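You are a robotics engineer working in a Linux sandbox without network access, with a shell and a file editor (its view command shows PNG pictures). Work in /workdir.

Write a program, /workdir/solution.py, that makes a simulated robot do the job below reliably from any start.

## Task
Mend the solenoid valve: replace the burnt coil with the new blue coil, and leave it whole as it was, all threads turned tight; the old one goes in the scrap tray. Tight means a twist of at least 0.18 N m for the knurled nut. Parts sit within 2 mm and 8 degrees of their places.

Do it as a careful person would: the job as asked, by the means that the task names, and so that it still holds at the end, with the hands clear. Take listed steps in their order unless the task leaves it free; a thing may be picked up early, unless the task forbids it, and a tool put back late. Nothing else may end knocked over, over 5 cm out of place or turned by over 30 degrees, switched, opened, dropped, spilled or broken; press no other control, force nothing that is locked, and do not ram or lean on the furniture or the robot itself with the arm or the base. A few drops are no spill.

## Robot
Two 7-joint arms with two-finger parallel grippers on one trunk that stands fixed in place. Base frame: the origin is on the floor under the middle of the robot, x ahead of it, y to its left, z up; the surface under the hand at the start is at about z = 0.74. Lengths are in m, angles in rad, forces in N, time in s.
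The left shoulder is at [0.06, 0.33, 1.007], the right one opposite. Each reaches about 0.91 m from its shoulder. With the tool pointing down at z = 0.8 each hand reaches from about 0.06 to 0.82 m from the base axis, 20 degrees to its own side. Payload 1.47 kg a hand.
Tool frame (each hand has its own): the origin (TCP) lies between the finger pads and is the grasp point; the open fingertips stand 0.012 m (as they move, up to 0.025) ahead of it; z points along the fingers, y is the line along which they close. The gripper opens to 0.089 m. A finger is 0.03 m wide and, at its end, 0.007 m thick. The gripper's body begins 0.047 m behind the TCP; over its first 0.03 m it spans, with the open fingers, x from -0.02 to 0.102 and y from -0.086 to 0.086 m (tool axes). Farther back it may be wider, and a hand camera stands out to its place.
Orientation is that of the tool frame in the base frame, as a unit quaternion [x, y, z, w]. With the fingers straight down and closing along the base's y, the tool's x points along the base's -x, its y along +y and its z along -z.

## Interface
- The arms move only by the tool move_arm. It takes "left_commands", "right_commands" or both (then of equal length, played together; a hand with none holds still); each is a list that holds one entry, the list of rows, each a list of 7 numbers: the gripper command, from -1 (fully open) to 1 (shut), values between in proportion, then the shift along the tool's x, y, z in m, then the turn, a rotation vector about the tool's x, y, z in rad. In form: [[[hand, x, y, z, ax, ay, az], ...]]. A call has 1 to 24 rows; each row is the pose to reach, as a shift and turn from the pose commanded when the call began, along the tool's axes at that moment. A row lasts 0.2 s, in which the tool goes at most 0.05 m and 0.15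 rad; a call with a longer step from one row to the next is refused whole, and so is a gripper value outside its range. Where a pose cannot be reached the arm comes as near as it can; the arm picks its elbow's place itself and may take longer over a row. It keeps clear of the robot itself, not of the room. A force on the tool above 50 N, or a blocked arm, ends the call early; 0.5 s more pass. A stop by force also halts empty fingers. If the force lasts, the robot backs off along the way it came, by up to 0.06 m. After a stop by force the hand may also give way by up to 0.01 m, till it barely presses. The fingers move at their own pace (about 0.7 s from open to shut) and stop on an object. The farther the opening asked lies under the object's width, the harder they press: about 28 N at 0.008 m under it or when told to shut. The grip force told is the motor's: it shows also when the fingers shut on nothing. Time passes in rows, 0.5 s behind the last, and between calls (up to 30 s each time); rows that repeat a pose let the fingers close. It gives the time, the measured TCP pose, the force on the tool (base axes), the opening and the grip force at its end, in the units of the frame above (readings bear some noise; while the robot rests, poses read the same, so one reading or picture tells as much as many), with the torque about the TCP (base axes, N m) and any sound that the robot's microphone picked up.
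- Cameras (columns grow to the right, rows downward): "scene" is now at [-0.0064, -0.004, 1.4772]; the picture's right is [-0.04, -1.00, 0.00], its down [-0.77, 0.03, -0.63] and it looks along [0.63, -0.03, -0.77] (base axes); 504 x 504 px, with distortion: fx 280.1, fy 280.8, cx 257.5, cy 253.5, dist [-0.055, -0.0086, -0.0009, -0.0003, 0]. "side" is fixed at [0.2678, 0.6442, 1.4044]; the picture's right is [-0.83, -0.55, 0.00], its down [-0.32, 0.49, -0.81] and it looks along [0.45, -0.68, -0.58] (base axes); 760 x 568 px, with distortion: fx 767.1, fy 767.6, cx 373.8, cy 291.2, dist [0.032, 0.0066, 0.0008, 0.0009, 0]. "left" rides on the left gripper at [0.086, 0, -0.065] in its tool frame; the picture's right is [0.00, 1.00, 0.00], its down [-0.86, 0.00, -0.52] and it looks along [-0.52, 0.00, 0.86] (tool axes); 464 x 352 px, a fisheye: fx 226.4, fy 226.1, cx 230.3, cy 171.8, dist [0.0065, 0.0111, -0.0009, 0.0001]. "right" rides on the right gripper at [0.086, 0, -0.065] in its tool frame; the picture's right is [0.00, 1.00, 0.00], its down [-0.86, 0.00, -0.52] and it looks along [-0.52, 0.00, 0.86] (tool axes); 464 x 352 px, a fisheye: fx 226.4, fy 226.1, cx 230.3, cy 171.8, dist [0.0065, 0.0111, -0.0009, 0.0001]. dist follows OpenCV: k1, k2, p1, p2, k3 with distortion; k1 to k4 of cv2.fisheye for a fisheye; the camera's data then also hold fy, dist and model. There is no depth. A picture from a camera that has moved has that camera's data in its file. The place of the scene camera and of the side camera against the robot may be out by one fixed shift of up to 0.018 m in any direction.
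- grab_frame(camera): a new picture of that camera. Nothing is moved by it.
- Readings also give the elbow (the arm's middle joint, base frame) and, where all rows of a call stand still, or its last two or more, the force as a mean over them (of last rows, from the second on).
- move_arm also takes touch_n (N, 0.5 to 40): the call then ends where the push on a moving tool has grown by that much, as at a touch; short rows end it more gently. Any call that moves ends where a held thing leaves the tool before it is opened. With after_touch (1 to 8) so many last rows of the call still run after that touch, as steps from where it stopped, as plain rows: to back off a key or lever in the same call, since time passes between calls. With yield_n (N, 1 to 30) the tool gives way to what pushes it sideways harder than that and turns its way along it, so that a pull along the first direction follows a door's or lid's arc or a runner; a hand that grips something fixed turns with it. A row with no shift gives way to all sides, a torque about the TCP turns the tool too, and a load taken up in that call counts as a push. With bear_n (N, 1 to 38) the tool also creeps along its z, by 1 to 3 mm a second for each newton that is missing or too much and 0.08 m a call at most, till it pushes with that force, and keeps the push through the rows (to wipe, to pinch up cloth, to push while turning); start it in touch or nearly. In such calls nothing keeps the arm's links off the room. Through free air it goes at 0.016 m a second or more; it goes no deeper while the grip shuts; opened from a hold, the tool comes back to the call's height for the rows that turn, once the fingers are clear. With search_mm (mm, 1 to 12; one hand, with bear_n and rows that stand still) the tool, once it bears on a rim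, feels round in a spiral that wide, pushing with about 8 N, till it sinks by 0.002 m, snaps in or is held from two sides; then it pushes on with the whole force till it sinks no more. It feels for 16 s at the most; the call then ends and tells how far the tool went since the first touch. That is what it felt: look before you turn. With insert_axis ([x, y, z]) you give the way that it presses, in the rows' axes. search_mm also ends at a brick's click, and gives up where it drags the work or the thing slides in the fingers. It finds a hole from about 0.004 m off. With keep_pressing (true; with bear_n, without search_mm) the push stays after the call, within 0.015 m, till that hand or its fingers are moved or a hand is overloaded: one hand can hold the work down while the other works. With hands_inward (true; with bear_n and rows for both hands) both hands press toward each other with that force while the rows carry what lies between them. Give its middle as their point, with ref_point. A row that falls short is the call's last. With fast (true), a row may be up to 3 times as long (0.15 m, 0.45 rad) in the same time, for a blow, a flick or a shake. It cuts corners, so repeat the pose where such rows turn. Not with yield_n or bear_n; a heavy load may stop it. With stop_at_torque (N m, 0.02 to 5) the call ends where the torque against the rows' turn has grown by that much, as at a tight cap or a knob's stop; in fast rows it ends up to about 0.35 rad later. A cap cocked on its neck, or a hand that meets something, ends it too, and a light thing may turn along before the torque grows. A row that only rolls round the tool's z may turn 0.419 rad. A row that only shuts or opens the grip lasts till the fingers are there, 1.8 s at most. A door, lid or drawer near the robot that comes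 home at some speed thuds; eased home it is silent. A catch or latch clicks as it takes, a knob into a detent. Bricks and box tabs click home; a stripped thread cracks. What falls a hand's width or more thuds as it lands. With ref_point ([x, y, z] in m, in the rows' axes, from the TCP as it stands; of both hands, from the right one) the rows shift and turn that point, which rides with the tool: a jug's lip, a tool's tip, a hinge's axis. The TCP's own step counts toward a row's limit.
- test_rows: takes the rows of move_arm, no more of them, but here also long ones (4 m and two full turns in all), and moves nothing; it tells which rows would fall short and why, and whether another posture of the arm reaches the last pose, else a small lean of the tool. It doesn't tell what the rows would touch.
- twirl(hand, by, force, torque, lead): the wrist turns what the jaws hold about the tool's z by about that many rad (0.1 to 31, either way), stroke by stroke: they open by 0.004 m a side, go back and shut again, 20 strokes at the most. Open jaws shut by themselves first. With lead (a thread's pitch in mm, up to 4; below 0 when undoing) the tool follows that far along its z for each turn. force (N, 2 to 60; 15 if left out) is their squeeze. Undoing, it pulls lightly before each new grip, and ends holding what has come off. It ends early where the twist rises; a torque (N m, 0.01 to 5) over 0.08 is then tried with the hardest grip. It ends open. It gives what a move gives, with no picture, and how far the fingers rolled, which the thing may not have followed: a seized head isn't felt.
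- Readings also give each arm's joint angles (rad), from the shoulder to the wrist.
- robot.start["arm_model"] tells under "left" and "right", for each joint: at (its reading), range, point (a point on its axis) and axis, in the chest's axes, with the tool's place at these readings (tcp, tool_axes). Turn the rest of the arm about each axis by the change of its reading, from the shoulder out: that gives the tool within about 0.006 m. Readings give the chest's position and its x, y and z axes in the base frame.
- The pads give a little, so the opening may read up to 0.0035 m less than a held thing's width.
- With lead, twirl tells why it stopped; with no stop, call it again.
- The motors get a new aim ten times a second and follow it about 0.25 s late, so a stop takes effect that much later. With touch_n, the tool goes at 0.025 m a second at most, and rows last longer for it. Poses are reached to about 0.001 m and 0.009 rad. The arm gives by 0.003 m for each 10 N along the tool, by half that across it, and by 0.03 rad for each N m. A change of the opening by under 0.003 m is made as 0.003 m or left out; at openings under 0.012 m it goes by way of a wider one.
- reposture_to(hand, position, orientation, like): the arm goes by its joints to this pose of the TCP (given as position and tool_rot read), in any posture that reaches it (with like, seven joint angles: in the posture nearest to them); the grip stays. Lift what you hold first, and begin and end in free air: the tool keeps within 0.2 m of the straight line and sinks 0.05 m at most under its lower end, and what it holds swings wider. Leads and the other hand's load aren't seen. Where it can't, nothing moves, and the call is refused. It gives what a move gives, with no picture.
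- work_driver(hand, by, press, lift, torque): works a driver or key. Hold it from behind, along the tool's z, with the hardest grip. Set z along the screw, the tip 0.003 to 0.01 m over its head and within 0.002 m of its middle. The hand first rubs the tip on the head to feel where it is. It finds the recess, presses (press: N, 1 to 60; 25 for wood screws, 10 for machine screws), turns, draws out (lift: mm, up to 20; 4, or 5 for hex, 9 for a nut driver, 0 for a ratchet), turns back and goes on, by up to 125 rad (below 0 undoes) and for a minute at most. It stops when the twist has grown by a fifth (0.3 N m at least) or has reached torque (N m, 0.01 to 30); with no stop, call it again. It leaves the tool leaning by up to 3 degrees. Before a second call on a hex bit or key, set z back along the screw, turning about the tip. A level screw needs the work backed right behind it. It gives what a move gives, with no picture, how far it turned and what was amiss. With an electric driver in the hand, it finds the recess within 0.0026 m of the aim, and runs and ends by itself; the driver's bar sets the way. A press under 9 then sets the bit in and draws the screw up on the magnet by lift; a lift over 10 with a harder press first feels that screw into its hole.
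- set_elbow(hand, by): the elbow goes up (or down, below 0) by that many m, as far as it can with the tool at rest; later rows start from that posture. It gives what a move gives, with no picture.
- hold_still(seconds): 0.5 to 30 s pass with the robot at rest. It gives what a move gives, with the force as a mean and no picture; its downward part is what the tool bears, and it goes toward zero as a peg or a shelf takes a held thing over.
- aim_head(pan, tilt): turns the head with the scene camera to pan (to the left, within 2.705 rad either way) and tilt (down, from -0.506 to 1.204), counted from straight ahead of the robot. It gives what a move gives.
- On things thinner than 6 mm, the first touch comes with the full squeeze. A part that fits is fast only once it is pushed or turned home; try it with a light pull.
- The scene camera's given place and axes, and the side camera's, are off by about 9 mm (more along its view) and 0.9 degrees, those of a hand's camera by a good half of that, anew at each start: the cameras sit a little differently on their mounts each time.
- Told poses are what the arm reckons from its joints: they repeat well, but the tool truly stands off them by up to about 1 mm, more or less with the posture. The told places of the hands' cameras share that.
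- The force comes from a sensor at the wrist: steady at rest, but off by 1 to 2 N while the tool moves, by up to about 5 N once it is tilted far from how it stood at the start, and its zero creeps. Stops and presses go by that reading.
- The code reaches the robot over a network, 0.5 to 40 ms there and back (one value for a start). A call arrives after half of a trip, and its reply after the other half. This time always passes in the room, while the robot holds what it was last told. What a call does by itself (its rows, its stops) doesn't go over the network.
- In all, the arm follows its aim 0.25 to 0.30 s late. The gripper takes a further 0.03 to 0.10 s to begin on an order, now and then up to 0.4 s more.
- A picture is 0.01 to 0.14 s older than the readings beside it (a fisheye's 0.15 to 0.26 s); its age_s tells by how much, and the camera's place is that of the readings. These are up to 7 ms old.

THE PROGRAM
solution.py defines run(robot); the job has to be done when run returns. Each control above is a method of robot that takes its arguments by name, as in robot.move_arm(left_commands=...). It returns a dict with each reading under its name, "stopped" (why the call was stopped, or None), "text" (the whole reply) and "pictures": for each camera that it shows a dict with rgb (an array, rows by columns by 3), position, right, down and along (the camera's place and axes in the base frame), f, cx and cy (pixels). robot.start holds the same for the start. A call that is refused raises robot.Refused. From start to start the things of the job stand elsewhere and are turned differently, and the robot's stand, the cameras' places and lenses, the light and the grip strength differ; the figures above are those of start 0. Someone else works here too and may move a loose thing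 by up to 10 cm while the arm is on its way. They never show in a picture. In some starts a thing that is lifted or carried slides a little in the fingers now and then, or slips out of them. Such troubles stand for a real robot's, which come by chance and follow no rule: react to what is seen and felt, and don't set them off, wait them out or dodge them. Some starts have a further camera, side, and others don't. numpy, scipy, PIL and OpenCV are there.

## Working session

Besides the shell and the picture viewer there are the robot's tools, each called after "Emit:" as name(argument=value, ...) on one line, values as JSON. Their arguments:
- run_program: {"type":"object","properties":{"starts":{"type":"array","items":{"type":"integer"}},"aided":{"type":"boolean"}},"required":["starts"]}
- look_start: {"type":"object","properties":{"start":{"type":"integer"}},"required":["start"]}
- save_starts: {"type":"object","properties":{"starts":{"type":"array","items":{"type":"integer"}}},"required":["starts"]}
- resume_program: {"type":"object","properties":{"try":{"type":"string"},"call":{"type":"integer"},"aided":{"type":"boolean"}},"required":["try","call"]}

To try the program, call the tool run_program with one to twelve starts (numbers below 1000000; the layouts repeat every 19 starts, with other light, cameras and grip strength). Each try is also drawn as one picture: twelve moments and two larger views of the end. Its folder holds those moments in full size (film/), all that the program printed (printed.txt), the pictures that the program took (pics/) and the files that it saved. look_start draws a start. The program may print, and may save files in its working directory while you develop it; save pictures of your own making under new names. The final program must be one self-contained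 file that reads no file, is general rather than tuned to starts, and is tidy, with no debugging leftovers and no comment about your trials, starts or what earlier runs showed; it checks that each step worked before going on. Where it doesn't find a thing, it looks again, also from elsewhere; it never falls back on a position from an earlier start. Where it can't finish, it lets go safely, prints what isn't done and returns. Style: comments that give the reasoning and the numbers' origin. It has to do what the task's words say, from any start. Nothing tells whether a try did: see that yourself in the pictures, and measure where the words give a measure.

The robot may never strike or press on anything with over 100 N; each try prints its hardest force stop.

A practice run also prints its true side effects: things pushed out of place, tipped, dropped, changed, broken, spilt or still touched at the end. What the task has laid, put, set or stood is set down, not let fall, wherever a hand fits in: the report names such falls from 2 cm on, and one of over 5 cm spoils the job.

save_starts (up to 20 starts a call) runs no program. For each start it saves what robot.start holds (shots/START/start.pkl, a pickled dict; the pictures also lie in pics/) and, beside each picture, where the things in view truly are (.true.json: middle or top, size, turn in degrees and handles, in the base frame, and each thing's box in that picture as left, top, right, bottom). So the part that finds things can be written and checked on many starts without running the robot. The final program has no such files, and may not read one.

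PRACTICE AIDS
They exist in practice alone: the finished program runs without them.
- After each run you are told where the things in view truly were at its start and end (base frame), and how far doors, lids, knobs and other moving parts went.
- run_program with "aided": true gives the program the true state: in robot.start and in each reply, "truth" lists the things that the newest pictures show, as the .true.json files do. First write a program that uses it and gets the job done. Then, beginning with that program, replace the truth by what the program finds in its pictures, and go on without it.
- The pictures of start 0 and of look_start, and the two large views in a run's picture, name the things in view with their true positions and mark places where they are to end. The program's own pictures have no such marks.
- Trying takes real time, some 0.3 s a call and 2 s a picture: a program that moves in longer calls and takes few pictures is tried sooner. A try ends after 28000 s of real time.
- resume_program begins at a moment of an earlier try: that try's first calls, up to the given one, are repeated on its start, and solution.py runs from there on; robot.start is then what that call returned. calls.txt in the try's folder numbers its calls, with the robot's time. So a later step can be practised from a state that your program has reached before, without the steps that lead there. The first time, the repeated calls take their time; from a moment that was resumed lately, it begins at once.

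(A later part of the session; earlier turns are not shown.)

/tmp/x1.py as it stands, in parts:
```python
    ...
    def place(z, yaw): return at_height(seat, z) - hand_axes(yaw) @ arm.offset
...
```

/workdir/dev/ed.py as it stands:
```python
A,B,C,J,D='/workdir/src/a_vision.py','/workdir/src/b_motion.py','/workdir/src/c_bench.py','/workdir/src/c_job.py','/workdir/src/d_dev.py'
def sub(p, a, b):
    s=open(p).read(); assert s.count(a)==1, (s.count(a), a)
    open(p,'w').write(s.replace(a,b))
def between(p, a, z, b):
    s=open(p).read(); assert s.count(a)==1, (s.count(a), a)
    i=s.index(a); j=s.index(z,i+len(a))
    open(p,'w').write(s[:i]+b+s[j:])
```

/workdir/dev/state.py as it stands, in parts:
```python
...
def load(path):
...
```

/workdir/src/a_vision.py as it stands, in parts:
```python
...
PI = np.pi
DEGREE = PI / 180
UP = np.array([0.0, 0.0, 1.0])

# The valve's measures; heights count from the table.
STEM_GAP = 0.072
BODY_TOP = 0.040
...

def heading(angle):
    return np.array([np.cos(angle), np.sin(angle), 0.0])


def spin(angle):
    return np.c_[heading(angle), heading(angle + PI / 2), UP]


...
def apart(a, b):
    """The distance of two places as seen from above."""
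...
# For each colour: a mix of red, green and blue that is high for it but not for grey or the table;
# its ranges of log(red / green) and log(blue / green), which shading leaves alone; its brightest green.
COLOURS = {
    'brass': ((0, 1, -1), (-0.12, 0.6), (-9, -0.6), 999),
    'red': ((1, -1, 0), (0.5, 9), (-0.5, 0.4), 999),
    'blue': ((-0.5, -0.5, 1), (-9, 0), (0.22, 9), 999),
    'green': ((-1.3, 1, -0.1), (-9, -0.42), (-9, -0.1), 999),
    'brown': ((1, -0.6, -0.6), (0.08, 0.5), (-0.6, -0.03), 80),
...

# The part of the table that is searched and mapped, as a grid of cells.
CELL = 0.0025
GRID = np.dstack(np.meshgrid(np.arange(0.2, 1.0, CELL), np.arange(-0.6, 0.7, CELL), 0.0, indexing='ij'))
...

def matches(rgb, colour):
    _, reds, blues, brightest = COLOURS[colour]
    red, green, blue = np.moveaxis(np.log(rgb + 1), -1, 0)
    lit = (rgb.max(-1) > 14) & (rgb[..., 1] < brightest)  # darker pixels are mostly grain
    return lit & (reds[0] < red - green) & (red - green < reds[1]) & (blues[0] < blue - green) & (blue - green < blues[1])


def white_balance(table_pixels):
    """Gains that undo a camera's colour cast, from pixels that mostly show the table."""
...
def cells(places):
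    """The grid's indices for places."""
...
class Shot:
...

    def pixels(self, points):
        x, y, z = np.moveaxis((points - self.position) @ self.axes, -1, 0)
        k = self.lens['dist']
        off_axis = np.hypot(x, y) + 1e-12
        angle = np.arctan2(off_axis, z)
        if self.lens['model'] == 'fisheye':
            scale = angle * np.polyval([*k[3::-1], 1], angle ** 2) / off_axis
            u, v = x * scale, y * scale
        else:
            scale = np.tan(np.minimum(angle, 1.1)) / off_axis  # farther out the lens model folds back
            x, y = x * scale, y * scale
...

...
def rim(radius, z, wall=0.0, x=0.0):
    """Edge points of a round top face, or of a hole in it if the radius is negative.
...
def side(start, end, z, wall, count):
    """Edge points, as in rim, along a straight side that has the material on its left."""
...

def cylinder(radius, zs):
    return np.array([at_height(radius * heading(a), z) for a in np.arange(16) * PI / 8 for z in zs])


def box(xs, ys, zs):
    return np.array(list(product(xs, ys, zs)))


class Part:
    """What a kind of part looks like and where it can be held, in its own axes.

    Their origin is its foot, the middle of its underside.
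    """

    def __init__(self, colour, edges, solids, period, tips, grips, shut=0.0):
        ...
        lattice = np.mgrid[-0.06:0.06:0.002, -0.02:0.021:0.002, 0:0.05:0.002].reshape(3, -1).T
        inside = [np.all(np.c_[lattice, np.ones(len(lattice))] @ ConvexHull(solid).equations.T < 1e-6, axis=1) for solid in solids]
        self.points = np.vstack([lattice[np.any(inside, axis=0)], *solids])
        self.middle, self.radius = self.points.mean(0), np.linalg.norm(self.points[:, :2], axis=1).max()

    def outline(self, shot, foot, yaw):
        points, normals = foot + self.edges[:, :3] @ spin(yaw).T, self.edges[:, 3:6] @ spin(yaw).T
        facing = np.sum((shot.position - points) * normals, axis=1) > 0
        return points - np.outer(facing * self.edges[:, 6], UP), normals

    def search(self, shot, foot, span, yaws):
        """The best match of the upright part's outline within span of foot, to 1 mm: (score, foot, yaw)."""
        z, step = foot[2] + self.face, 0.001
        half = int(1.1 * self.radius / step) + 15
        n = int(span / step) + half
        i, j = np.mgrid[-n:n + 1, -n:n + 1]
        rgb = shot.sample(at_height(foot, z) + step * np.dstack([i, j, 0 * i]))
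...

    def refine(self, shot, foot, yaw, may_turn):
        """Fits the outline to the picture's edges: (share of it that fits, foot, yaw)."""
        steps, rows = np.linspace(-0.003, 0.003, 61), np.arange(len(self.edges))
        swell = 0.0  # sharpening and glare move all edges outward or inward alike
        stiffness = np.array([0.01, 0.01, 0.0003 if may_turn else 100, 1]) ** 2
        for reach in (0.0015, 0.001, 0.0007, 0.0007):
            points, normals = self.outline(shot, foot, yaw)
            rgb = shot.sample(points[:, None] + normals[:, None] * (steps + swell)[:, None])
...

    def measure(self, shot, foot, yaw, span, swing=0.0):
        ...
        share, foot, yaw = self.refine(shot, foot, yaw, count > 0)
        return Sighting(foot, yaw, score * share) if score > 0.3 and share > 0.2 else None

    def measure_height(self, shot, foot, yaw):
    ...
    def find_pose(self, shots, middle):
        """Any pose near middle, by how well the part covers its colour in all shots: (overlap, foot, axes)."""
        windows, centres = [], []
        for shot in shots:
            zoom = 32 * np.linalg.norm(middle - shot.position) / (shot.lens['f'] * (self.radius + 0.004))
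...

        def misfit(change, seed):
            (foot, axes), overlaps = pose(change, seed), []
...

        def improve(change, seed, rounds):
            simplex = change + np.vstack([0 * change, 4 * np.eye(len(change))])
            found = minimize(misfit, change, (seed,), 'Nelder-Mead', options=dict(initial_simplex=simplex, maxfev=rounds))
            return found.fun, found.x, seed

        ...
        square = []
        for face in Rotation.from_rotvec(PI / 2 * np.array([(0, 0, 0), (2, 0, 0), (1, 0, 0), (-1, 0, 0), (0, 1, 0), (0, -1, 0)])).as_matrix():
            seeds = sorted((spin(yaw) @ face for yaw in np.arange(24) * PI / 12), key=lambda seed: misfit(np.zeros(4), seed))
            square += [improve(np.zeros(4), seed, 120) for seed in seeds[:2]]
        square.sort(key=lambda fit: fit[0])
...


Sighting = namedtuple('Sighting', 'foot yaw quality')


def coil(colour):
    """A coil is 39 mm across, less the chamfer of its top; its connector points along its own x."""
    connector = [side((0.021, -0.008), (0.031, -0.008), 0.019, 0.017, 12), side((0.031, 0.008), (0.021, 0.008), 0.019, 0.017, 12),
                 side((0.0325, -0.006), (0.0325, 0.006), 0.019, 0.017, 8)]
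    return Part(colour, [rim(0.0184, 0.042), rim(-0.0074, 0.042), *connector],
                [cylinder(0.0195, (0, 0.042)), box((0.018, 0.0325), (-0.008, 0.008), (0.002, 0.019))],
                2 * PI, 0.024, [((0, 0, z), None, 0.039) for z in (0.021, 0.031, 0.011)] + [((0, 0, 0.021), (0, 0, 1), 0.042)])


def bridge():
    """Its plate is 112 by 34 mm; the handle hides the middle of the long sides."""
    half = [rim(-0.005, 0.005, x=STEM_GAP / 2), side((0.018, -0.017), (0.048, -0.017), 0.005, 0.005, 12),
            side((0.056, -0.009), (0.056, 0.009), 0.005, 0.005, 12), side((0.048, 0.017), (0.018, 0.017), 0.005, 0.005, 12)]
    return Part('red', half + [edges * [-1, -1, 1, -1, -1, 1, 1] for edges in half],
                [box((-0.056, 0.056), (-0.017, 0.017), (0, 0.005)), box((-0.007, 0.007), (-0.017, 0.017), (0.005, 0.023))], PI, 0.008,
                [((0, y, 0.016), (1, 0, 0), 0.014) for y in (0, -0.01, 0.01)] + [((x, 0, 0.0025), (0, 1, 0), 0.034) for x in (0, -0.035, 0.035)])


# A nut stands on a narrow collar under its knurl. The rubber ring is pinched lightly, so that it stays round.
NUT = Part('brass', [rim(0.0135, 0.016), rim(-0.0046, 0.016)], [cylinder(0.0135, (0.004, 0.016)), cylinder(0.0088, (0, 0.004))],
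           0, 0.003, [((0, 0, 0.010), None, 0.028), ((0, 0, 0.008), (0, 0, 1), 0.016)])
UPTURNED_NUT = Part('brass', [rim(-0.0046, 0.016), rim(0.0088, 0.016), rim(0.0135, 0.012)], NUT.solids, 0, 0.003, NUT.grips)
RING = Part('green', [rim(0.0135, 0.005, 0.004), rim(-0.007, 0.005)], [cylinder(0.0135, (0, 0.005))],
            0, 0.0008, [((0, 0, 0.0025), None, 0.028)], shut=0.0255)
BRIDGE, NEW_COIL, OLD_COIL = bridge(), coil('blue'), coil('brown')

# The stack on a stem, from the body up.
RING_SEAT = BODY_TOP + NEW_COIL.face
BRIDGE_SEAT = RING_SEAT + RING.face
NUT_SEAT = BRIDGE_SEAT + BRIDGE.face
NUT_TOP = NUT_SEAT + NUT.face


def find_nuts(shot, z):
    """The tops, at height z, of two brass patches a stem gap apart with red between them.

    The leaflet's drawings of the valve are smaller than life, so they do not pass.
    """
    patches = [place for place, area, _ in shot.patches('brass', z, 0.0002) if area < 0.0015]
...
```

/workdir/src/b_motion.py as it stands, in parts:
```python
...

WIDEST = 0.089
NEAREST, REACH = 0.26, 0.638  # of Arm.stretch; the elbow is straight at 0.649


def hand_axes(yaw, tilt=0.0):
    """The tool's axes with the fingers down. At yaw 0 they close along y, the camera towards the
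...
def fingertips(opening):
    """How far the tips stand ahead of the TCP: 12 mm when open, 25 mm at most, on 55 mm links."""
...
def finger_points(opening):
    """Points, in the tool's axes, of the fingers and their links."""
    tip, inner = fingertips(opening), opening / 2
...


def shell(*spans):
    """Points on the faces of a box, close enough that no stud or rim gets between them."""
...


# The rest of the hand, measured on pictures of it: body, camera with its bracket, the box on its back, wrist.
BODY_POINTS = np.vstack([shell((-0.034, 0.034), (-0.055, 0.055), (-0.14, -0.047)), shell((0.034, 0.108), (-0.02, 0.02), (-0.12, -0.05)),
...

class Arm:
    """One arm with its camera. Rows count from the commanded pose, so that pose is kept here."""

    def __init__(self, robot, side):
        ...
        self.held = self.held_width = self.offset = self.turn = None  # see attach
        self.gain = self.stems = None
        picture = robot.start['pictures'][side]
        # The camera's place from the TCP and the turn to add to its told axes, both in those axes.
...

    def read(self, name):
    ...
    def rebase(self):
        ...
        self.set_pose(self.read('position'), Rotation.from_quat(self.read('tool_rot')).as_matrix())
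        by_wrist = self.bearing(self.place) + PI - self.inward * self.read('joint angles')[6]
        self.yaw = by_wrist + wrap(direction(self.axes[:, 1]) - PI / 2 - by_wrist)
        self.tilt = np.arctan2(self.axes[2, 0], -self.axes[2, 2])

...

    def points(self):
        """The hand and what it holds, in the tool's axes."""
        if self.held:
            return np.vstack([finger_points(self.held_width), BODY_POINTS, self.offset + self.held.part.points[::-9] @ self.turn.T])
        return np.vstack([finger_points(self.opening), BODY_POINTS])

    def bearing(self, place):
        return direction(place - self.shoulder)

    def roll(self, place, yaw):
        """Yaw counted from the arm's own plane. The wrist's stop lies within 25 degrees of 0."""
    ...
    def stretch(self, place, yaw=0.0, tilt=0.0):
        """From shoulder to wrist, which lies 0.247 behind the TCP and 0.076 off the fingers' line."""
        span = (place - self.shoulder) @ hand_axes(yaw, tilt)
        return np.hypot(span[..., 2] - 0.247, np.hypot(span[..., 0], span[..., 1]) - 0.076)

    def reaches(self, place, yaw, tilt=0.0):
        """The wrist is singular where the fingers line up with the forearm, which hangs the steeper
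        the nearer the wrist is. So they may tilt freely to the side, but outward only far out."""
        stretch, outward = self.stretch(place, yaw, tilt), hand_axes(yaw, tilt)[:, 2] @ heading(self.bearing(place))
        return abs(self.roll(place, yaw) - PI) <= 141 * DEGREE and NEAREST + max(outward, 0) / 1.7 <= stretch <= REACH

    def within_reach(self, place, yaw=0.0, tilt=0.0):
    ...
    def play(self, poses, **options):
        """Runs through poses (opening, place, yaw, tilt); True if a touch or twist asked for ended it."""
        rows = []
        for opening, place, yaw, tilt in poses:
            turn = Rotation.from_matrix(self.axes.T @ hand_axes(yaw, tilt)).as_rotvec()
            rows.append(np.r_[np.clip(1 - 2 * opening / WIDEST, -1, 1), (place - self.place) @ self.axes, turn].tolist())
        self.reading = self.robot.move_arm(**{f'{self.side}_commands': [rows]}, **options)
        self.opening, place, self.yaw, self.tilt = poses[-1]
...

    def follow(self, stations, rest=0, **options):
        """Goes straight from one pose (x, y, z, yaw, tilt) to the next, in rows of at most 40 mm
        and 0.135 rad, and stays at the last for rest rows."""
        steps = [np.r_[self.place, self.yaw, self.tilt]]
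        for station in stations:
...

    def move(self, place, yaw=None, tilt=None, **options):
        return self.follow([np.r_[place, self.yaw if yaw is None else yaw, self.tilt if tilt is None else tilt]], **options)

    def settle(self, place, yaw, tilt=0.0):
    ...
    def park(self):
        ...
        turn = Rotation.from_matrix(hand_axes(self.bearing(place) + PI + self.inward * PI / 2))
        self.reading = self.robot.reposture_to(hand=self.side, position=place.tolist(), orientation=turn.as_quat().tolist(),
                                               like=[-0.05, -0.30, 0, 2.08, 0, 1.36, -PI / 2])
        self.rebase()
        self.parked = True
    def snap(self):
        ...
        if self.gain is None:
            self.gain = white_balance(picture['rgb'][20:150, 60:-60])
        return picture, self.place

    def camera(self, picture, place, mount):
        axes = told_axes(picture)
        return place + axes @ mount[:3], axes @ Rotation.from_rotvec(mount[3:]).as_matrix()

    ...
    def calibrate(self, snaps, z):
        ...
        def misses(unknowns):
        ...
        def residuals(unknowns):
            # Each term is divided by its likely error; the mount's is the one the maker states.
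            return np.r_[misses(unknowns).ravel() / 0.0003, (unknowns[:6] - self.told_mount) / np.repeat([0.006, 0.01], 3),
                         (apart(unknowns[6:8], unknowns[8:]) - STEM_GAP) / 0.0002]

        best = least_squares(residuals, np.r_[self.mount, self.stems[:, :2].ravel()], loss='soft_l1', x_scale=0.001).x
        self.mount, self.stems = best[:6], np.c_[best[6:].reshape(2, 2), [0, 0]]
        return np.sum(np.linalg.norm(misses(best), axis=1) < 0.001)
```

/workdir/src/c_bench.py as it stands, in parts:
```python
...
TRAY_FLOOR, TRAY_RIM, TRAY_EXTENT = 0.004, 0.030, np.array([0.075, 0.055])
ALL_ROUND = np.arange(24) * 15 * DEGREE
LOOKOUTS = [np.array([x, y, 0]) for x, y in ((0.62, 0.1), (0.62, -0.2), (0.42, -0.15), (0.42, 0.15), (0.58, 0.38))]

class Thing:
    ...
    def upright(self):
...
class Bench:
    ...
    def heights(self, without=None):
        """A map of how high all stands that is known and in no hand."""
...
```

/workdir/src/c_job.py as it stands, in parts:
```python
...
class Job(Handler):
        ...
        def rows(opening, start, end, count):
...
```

```bash
cd /workdir; cat > /tmp/tidy_a.py <<'EOF'
from ed import *
sub(A, "# The valve's measures; heights count from the table.\n", "# These and the parts' sizes below were measured on the valve; heights count from the table.\n")
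sub(A, '''def heading(angle):
''', '''def heading(angle):
    """The level unit vector at that angle from x."""
''')
sub(A, '''def spin(angle):
''', '''def spin(angle):
    """The axes turned by that angle about the upright."""
''')
sub(A, '''# its ranges of log(red / green) and log(blue / green), which shading leaves alone; its brightest green.
''', '''# its ranges of log(red / green) and log(blue / green), which shading leaves alone; its brightest green.
# The ranges are those of the parts' own pixels after white balance, widened for grain.
''')
sub(A, '''# The part of the table that is searched and mapped, as a grid of cells.
''', '''# What the arms reach of the table is searched and mapped as a grid of cells, each half a ring's thickness.
''')
sub(A, '''def matches(rgb, colour):
    _, reds, blues, brightest = COLOURS[colour]
    red, green, blue = np.moveaxis(np.log(rgb + 1), -1, 0)
    lit = (rgb.max(-1) > 14) & (rgb[..., 1] < brightest)  # darker pixels are mostly grain
    return lit & (reds[0] < red - green) & (red - green < reds[1]) & (blues[0] < blue - green) & (blue - green < blues[1])
''', '''def matches(rgb, colour):
    """Which pixels have a colour."""
    _, reds, blues, brightest = COLOURS[colour]
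    red, green, blue = np.moveaxis(np.log(rgb + 1), -1, 0)
    red, blue = red - green, blue - green
    lit = (rgb.max(-1) > 14) & (rgb[..., 1] < brightest)  # darker pixels are mostly grain
    return lit & (reds[0] < red) & (red < reds[1]) & (blues[0] < blue) & (blue < blues[1])
''')
sub(A, '''    def pixels(self, points):
''', '''    def pixels(self, points):
        """Where points are in the picture, by OpenCV's two lens models."""
''')
sub(A, '''def cylinder(radius, zs):
''', '''def cylinder(radius, zs):
    """Points round an upright axis, at each of these heights."""
''')
sub(A, '''def box(xs, ys, zs):
''', '''def box(xs, ys, zs):
    """All points with these coordinates."""
''')
sub(A, '''Sighting = namedtuple('Sighting', 'foot yaw quality')


def coil''', '''def coil''')
sub(A, '''class Part:
''', '''Sighting = namedtuple('Sighting', 'foot yaw quality')


class Part:
''')
sub(A, '''    Their origin is its foot, the middle of its underside.
''', '''    Their origin is its foot, the middle of its underside. Its edges are rows as in rim; its solids
    are the corners of the convex pieces that make it up.
''')
sub(A, '''        inside = [np.all(np.c_[lattice, np.ones(len(lattice))] @ ConvexHull(solid).equations.T < 1e-6, axis=1) for solid in solids]
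''', '''        planes = [ConvexHull(solid).equations for solid in solids]
        inside = [np.all(lattice @ faces[:, :3].T + faces[:, 3] < 1e-6, axis=1) for faces in planes]
''')
sub(A, '''    def outline(self, shot, foot, yaw):
''', '''    def outline(self, shot, foot, yaw):
        """The points and normals of the edges that a shot shows of the upright part."""
''')
sub(A, '''        """The best match of the upright part's outline within span of foot, to 1 mm: (score, foot, yaw)."""
''', '''        """The best match of the upright part's outline within span of foot, to 1 mm: (score, foot, yaw).

        The score is 1 where a band 1.5 mm inside the outline has the colour and one outside has none.
        """
''')
sub(A, '''        """Fits the outline to the picture's edges: (share of it that fits, foot, yaw)."""
''', '''        """Fits the outline to the picture's edges: (share of it that fits, foot, yaw).

        The picture is read across the outline in steps of 0.1 mm. Each round trusts only nearer
        edges than the last, so that what the fingers hide drops out.
        """
''')
sub(A, '''        return Sighting(foot, yaw, score * share) if score > 0.3 and share > 0.2 else None
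''', '''        # Even between the fingers a part has a score of 0.6 and a share of 0.4; half of that passes.
        return Sighting(foot, yaw, score * share) if score > 0.3 and share > 0.2 else None
''')
between(A, '''        windows, centres = [], []
''', '''        def misfit(change, seed):''', '''        windows, centres = [], []  # cut-outs of 96 pixels, of which the part fills two thirds
        for shot in shots:
            zoom = 32 * np.linalg.norm(middle - shot.position) / (shot.lens['f'] * (self.radius + 0.004))
            origin = 48 - zoom * shot.pixels(middle)
            cut = np.c_[zoom * np.eye(2), origin]
            rgb, shown = (cv2.warpAffine(image, cut, (96, 96)) for image in (shot.rgb, shot.open))
            mask = ndimage.binary_fill_holes(ndimage.binary_closing(matches(rgb, self.colour), iterations=2))
            windows.append((shot, zoom, origin, mask, shown))
            if mask.any():
                centres.append((shot, (np.array(ndimage.center_of_mass(mask))[::-1] - origin) / zoom))
        if len(centres) > 1:
            middle = least_squares(lambda place: np.ravel([shot.pixels(place) - centre for shot, centre in centres]),
                                   middle, loss='soft_l1').x

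        def pose(change, seed):  # a shift, a turn about z and, if given, about y and x; a unit is 1 mm or 0.05 rad
            axes = Rotation.from_rotvec(0.05 * np.r_[change[3:], 0, 0][2::-1]).as_matrix() @ seed
            return middle + 0.001 * change[:3] - axes @ self.middle, axes

''')
sub(A, '''            simplex = change + np.vstack([0 * change, 4 * np.eye(len(change))])
            found = minimize(misfit, change, (seed,), 'Nelder-Mead', options=dict(initial_simplex=simplex, maxfev=rounds))
''', '''            options = dict(initial_simplex=change + np.vstack([0 * change, 4 * np.eye(len(change))]), maxfev=rounds)
            found = minimize(misfit, change, (seed,), 'Nelder-Mead', options=options)
''')
sub(A, '''        for face in Rotation.from_rotvec(PI / 2 * np.array([(0, 0, 0), (2, 0, 0), (1, 0, 0), (-1, 0, 0), (0, 1, 0), (0, -1, 0)])).as_matrix():
            seeds = sorted((spin(yaw) @ face for yaw in np.arange(24) * PI / 12), key=lambda seed: misfit(np.zeros(4), seed))
''', '''        for quarters in (0, 0, 0), (2, 0, 0), (1, 0, 0), (-1, 0, 0), (0, 1, 0), (0, -1, 0):
            face = Rotation.from_rotvec(PI / 2 * np.array(quarters)).as_matrix()
            seeds = sorted((spin(yaw) @ face for yaw in ALL_ROUND), key=lambda seed: misfit(np.zeros(4), seed))
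''')
sub(A, '''UP = np.array([0.0, 0.0, 1.0])
''', '''UP = np.array([0.0, 0.0, 1.0])
ALL_ROUND = np.arange(24) * 15 * DEGREE
''')
sub(C, '''ALL_ROUND = np.arange(24) * 15 * DEGREE
''', '')
between(A, '''def coil(colour):''', '''BRIDGE, NEW_COIL, OLD_COIL =''', '''def coil(colour):
    """A coil is 39 mm across, less the chamfer of its top; its connector points along its own x."""
    edges = [rim(0.0184, 0.042), rim(-0.0074, 0.042),
             side((0.021, -0.008), (0.031, -0.008), 0.019, 0.017, 12),
             side((0.031, 0.008), (0.021, 0.008), 0.019, 0.017, 12),
             side((0.0325, -0.006), (0.0325, 0.006), 0.019, 0.017, 8)]
    solids = [cylinder(0.0195, (0, 0.042)), box((0.018, 0.0325), (-0.008, 0.008), (0.002, 0.019))]
    round_the_wall = [((0, 0, z), None, 0.039) for z in (0.021, 0.031, 0.011)]
    by_the_ends = [((0, 0, 0.021), (0, 0, 1), 0.042)]
    return Part(colour, edges, solids, period=2 * PI, tips=0.024, grips=round_the_wall + by_the_ends)


def bridge():
    """Its plate is 112 by 34 mm; the handle hides the middle of the long sides."""
    half = [rim(-0.005, 0.005, x=STEM_GAP / 2),
            side((0.018, -0.017), (0.048, -0.017), 0.005, 0.005, 12),
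            side((0.056, -0.009), (0.056, 0.009), 0.005, 0.005, 12),
            side((0.048, 0.017), (0.018, 0.017), 0.005, 0.005, 12)]
    edges = half + [rows * [-1, -1, 1, -1, -1, 1, 1] for rows in half]
    solids = [box((-0.056, 0.056), (-0.017, 0.017), (0, 0.005)), box((-0.007, 0.007), (-0.017, 0.017), (0.005, 0.023))]
    by_the_handle = [((0, y, 0.016), (1, 0, 0), 0.014) for y in (0, -0.01, 0.01)]
    across_the_plate = [((x, 0, 0.0025), (0, 1, 0), 0.034) for x in (0, -0.035, 0.035)]
    return Part('red', edges, solids, period=PI, tips=0.008, grips=by_the_handle + across_the_plate)


# A nut stands on a narrow collar under its knurl. The rubber ring is pinched lightly, so that it stays round.
NUT = Part('brass', [rim(0.0135, 0.016), rim(-0.0046, 0.016)],
           [cylinder(0.0135, (0.004, 0.016)), cylinder(0.0088, (0, 0.004))],
           period=0, tips=0.003, grips=[((0, 0, 0.010), None, 0.028), ((0, 0, 0.008), (0, 0, 1), 0.016)])
UPTURNED_NUT = Part('brass', [rim(-0.0046, 0.016), rim(0.0088, 0.016), rim(0.0135, 0.012)], NUT.solids,
                    period=0, tips=NUT.tips, grips=NUT.grips)
RING = Part('green', [rim(0.0135, 0.005, 0.004), rim(-0.007, 0.005)], [cylinder(0.0135, (0, 0.005))],
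            period=0, tips=0.0008, grips=[((0, 0, 0.0025), None, 0.028)], shut=0.0255)
''')
sub(A, '''    The leaflet's drawings of the valve are smaller than life, so they do not pass.
''', '''    A top has 6 square cm, and from aside the knurl adds as much. The leaflet's drawings of the
    valve are smaller than life, so they do not pass.
''')

# ---- motion
sub(B, '''WIDEST = 0.089
NEAREST, REACH = 0.26, 0.638  # of Arm.stretch; the elbow is straight at 0.649
''', '''WIDEST = 0.089  # the gripper's full opening
NEAREST, REACH = 0.26, 0.638  # of Arm.stretch, by the arm model; the elbow is straight at 0.649
''')
between(B, '''    """Points, in the tool's axes, of the fingers and their links."""''', '''def shell(''', '''    """Points, in the tool's axes, of the fingers (30 mm wide, 7 mm thick at the end) and their links."""
    tip, inner = fingertips(opening), opening / 2
    profile = [(0, 0), (0.007, 0), (0, 0.012), (0.013, 0.012), (0, 0.025),  # out from the pad, back from the tip
               *((out, 0.04) for out in np.linspace(0.015, 0.035, 4)), (0.043, 0.055), (0.05, 0.07)]
    return np.array([(x, sign * (inner + out), tip - back)
                     for x in np.linspace(-0.015, 0.015, 5) for out, back in profile for sign in (-1, 1)])


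''')
between(B, '''# The rest of the hand, measured''', '''class Arm:''', '''# The rest of the hand, measured on pictures of it.
BODY_POINTS = np.vstack([shell((-0.034, 0.034), (-0.055, 0.055), (-0.14, -0.047)),  # its body
                         shell((0.034, 0.108), (-0.02, 0.02), (-0.12, -0.05)),  # the camera with its bracket
                         shell((-0.062, -0.034), (-0.02, 0.02), (-0.13, -0.078)),  # the box on its back
                         cylinder(0.055, np.linspace(-0.15, -0.28, 6))])  # the wrist


''')
sub(B, '''        self.gain = self.stems = None
''', '''        self.gain = self.stems = None  # its camera's white balance; the stems' places as it reckons them
''')
sub(B, '''        by_wrist = self.bearing(self.place) + PI - self.inward * self.read('joint angles')[6]
''', '''        # The wrist's joint tells which full turn the yaw is in.
        by_wrist = self.bearing(self.place) + PI - self.inward * self.read('joint angles')[6]
''')
sub(B, '''            return np.vstack([finger_points(self.held_width), BODY_POINTS, self.offset + self.held.part.points[::-9] @ self.turn.T])
        return np.vstack([finger_points(self.opening), BODY_POINTS])

    def bearing(self, place):
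''', '''            return np.vstack([finger_points(self.held_width), BODY_POINTS, self.load()[::-9]])
        return np.vstack([finger_points(self.opening), BODY_POINTS])

    def bearing(self, place):
        """The direction of a place from the shoulder."""
''')
sub(B, '''    def points(self):
        """The hand and''', '''    def load(self):
        """The held part's points, in the tool's axes."""
        return self.offset + self.held.part.points @ self.turn.T

    def points(self):
        """The hand and''')
sub(B, '''        """From shoulder to wrist, which lies 0.247 behind the TCP and 0.076 off the fingers' line."""
''', '''        """From shoulder to wrist, which the arm model puts 0.247 behind the TCP and 0.076 off the fingers' line."""
''')
sub(B, '''        """The wrist is singular where the fingers line up with the forearm, which hangs the steeper
        the nearer the wrist is. So they may tilt freely to the side, but outward only far out."""
        stretch, outward = self.stretch(place, yaw, tilt), hand_axes(yaw, tilt)[:, 2] @ heading(self.bearing(place))
        return abs(self.roll(place, yaw) - PI) <= 141 * DEGREE and NEAREST + max(outward, 0) / 1.7 <= stretch <= REACH
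''', '''        """Whether the arm gets to a pose, with its wrist 14 degrees or more from the stop.

        The wrist is singular where the fingers line up with the forearm, which hangs the steeper
        the nearer the wrist is. So they may tilt freely to the side, but outward only far out.
        """
        stretch, outward = self.stretch(place, yaw, tilt), hand_axes(yaw, tilt)[:, 2] @ heading(self.bearing(place))
        return abs(self.roll(place, yaw) - PI) <= 141 * DEGREE and NEAREST + max(outward, 0) / 1.7 <= stretch <= REACH
''')
sub(B, '''        """Runs through poses (opening, place, yaw, tilt); True if a touch or twist asked for ended it."""
''', '''        """Runs through poses (opening, place, yaw, tilt); True if a touch or twist asked for ended it.

        Poses are reached to 1 mm and 0.009 rad, so a miss of eight times that is a fault. The pads
        give by 3.5 mm at most, so fingers that close by more have lost their part.
        """
''')
sub(B, '''            rows.append(np.r_[np.clip(1 - 2 * opening / WIDEST, -1, 1), (place - self.place) @ self.axes, turn].tolist())
''', '''            command = np.clip(1 - 2 * opening / WIDEST, -1, 1)
            rows.append(np.r_[command, (place - self.place) @ self.axes, turn].tolist())
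''')
sub(B, '''        """Goes straight from one pose (x, y, z, yaw, tilt) to the next, in rows of at most 40 mm
        and 0.135 rad, and stays at the last for rest rows."""
''', '''        """Goes straight from one pose (x, y, z, yaw, tilt) to the next and stays at the last for
        rest rows. Rows of 40 mm and 0.135 rad keep inside the limits of 50 mm and 0.15 rad."""
''')
sub(B, '''        return self.follow([np.r_[place, self.yaw if yaw is None else yaw, self.tilt if tilt is None else tilt]], **options)
''', '''        """Goes straight to a place; yaw and tilt stay unless given."""
        pose = np.r_[place, self.yaw if yaw is None else yaw, self.tilt if tilt is None else tilt]
        return self.follow([pose], **options)
''')
sub(B, '''        self.reading = self.robot.reposture_to(hand=self.side, position=place.tolist(), orientation=turn.as_quat().tolist(),
                                               like=[-0.05, -0.30, 0, 2.08, 0, 1.36, -PI / 2])
''', '''        elbow_up = [-0.05, -0.30, 0, 2.08, 0, 1.36, -PI / 2]  # the arm model's angles for this pose
        self.reading = self.robot.reposture_to(hand=self.side, position=place.tolist(),
                                               orientation=turn.as_quat().tolist(), like=elbow_up)
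''')
sub(B, '''            self.gain = white_balance(picture['rgb'][20:150, 60:-60])
''', '''            self.gain = white_balance(picture['rgb'][20:150, 60:-60])  # the part that is free of the fingers
''')
sub(B, '''    def camera(self, picture, place, mount):
''', '''    def camera(self, picture, place, mount):
        """The camera's place and axes for a picture, if it is mounted so."""
''')
sub(B, '''            return np.r_[misses(unknowns).ravel() / 0.0003, (unknowns[:6] - self.told_mount) / np.repeat([0.006, 0.01], 3),
                         (apart(unknowns[6:8], unknowns[8:]) - STEM_GAP) / 0.0002]

        best = least_squares(residuals, np.r_[self.mount, self.stems[:, :2].ravel()], loss='soft_l1', x_scale=0.001).x
''', '''            return np.r_[misses(unknowns).ravel() / 0.0003,
                         (unknowns[:6] - self.told_mount) / np.repeat([0.006, 0.01], 3),
                         (apart(unknowns[6:8], unknowns[8:]) - STEM_GAP) / 0.0002]

        best = least_squares(residuals, np.r_[self.mount, self.stems[:, :2].ravel()], loss='soft_l1', x_scale=0.001).x
''')
EOF
PYTHONPATH=dev python3 /tmp/tidy_a.py && awk 'length > 120 {print FILENAME": "FNR": "length}' src/a_vision.py src/b_motion.py
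```

```text
(no output)
```

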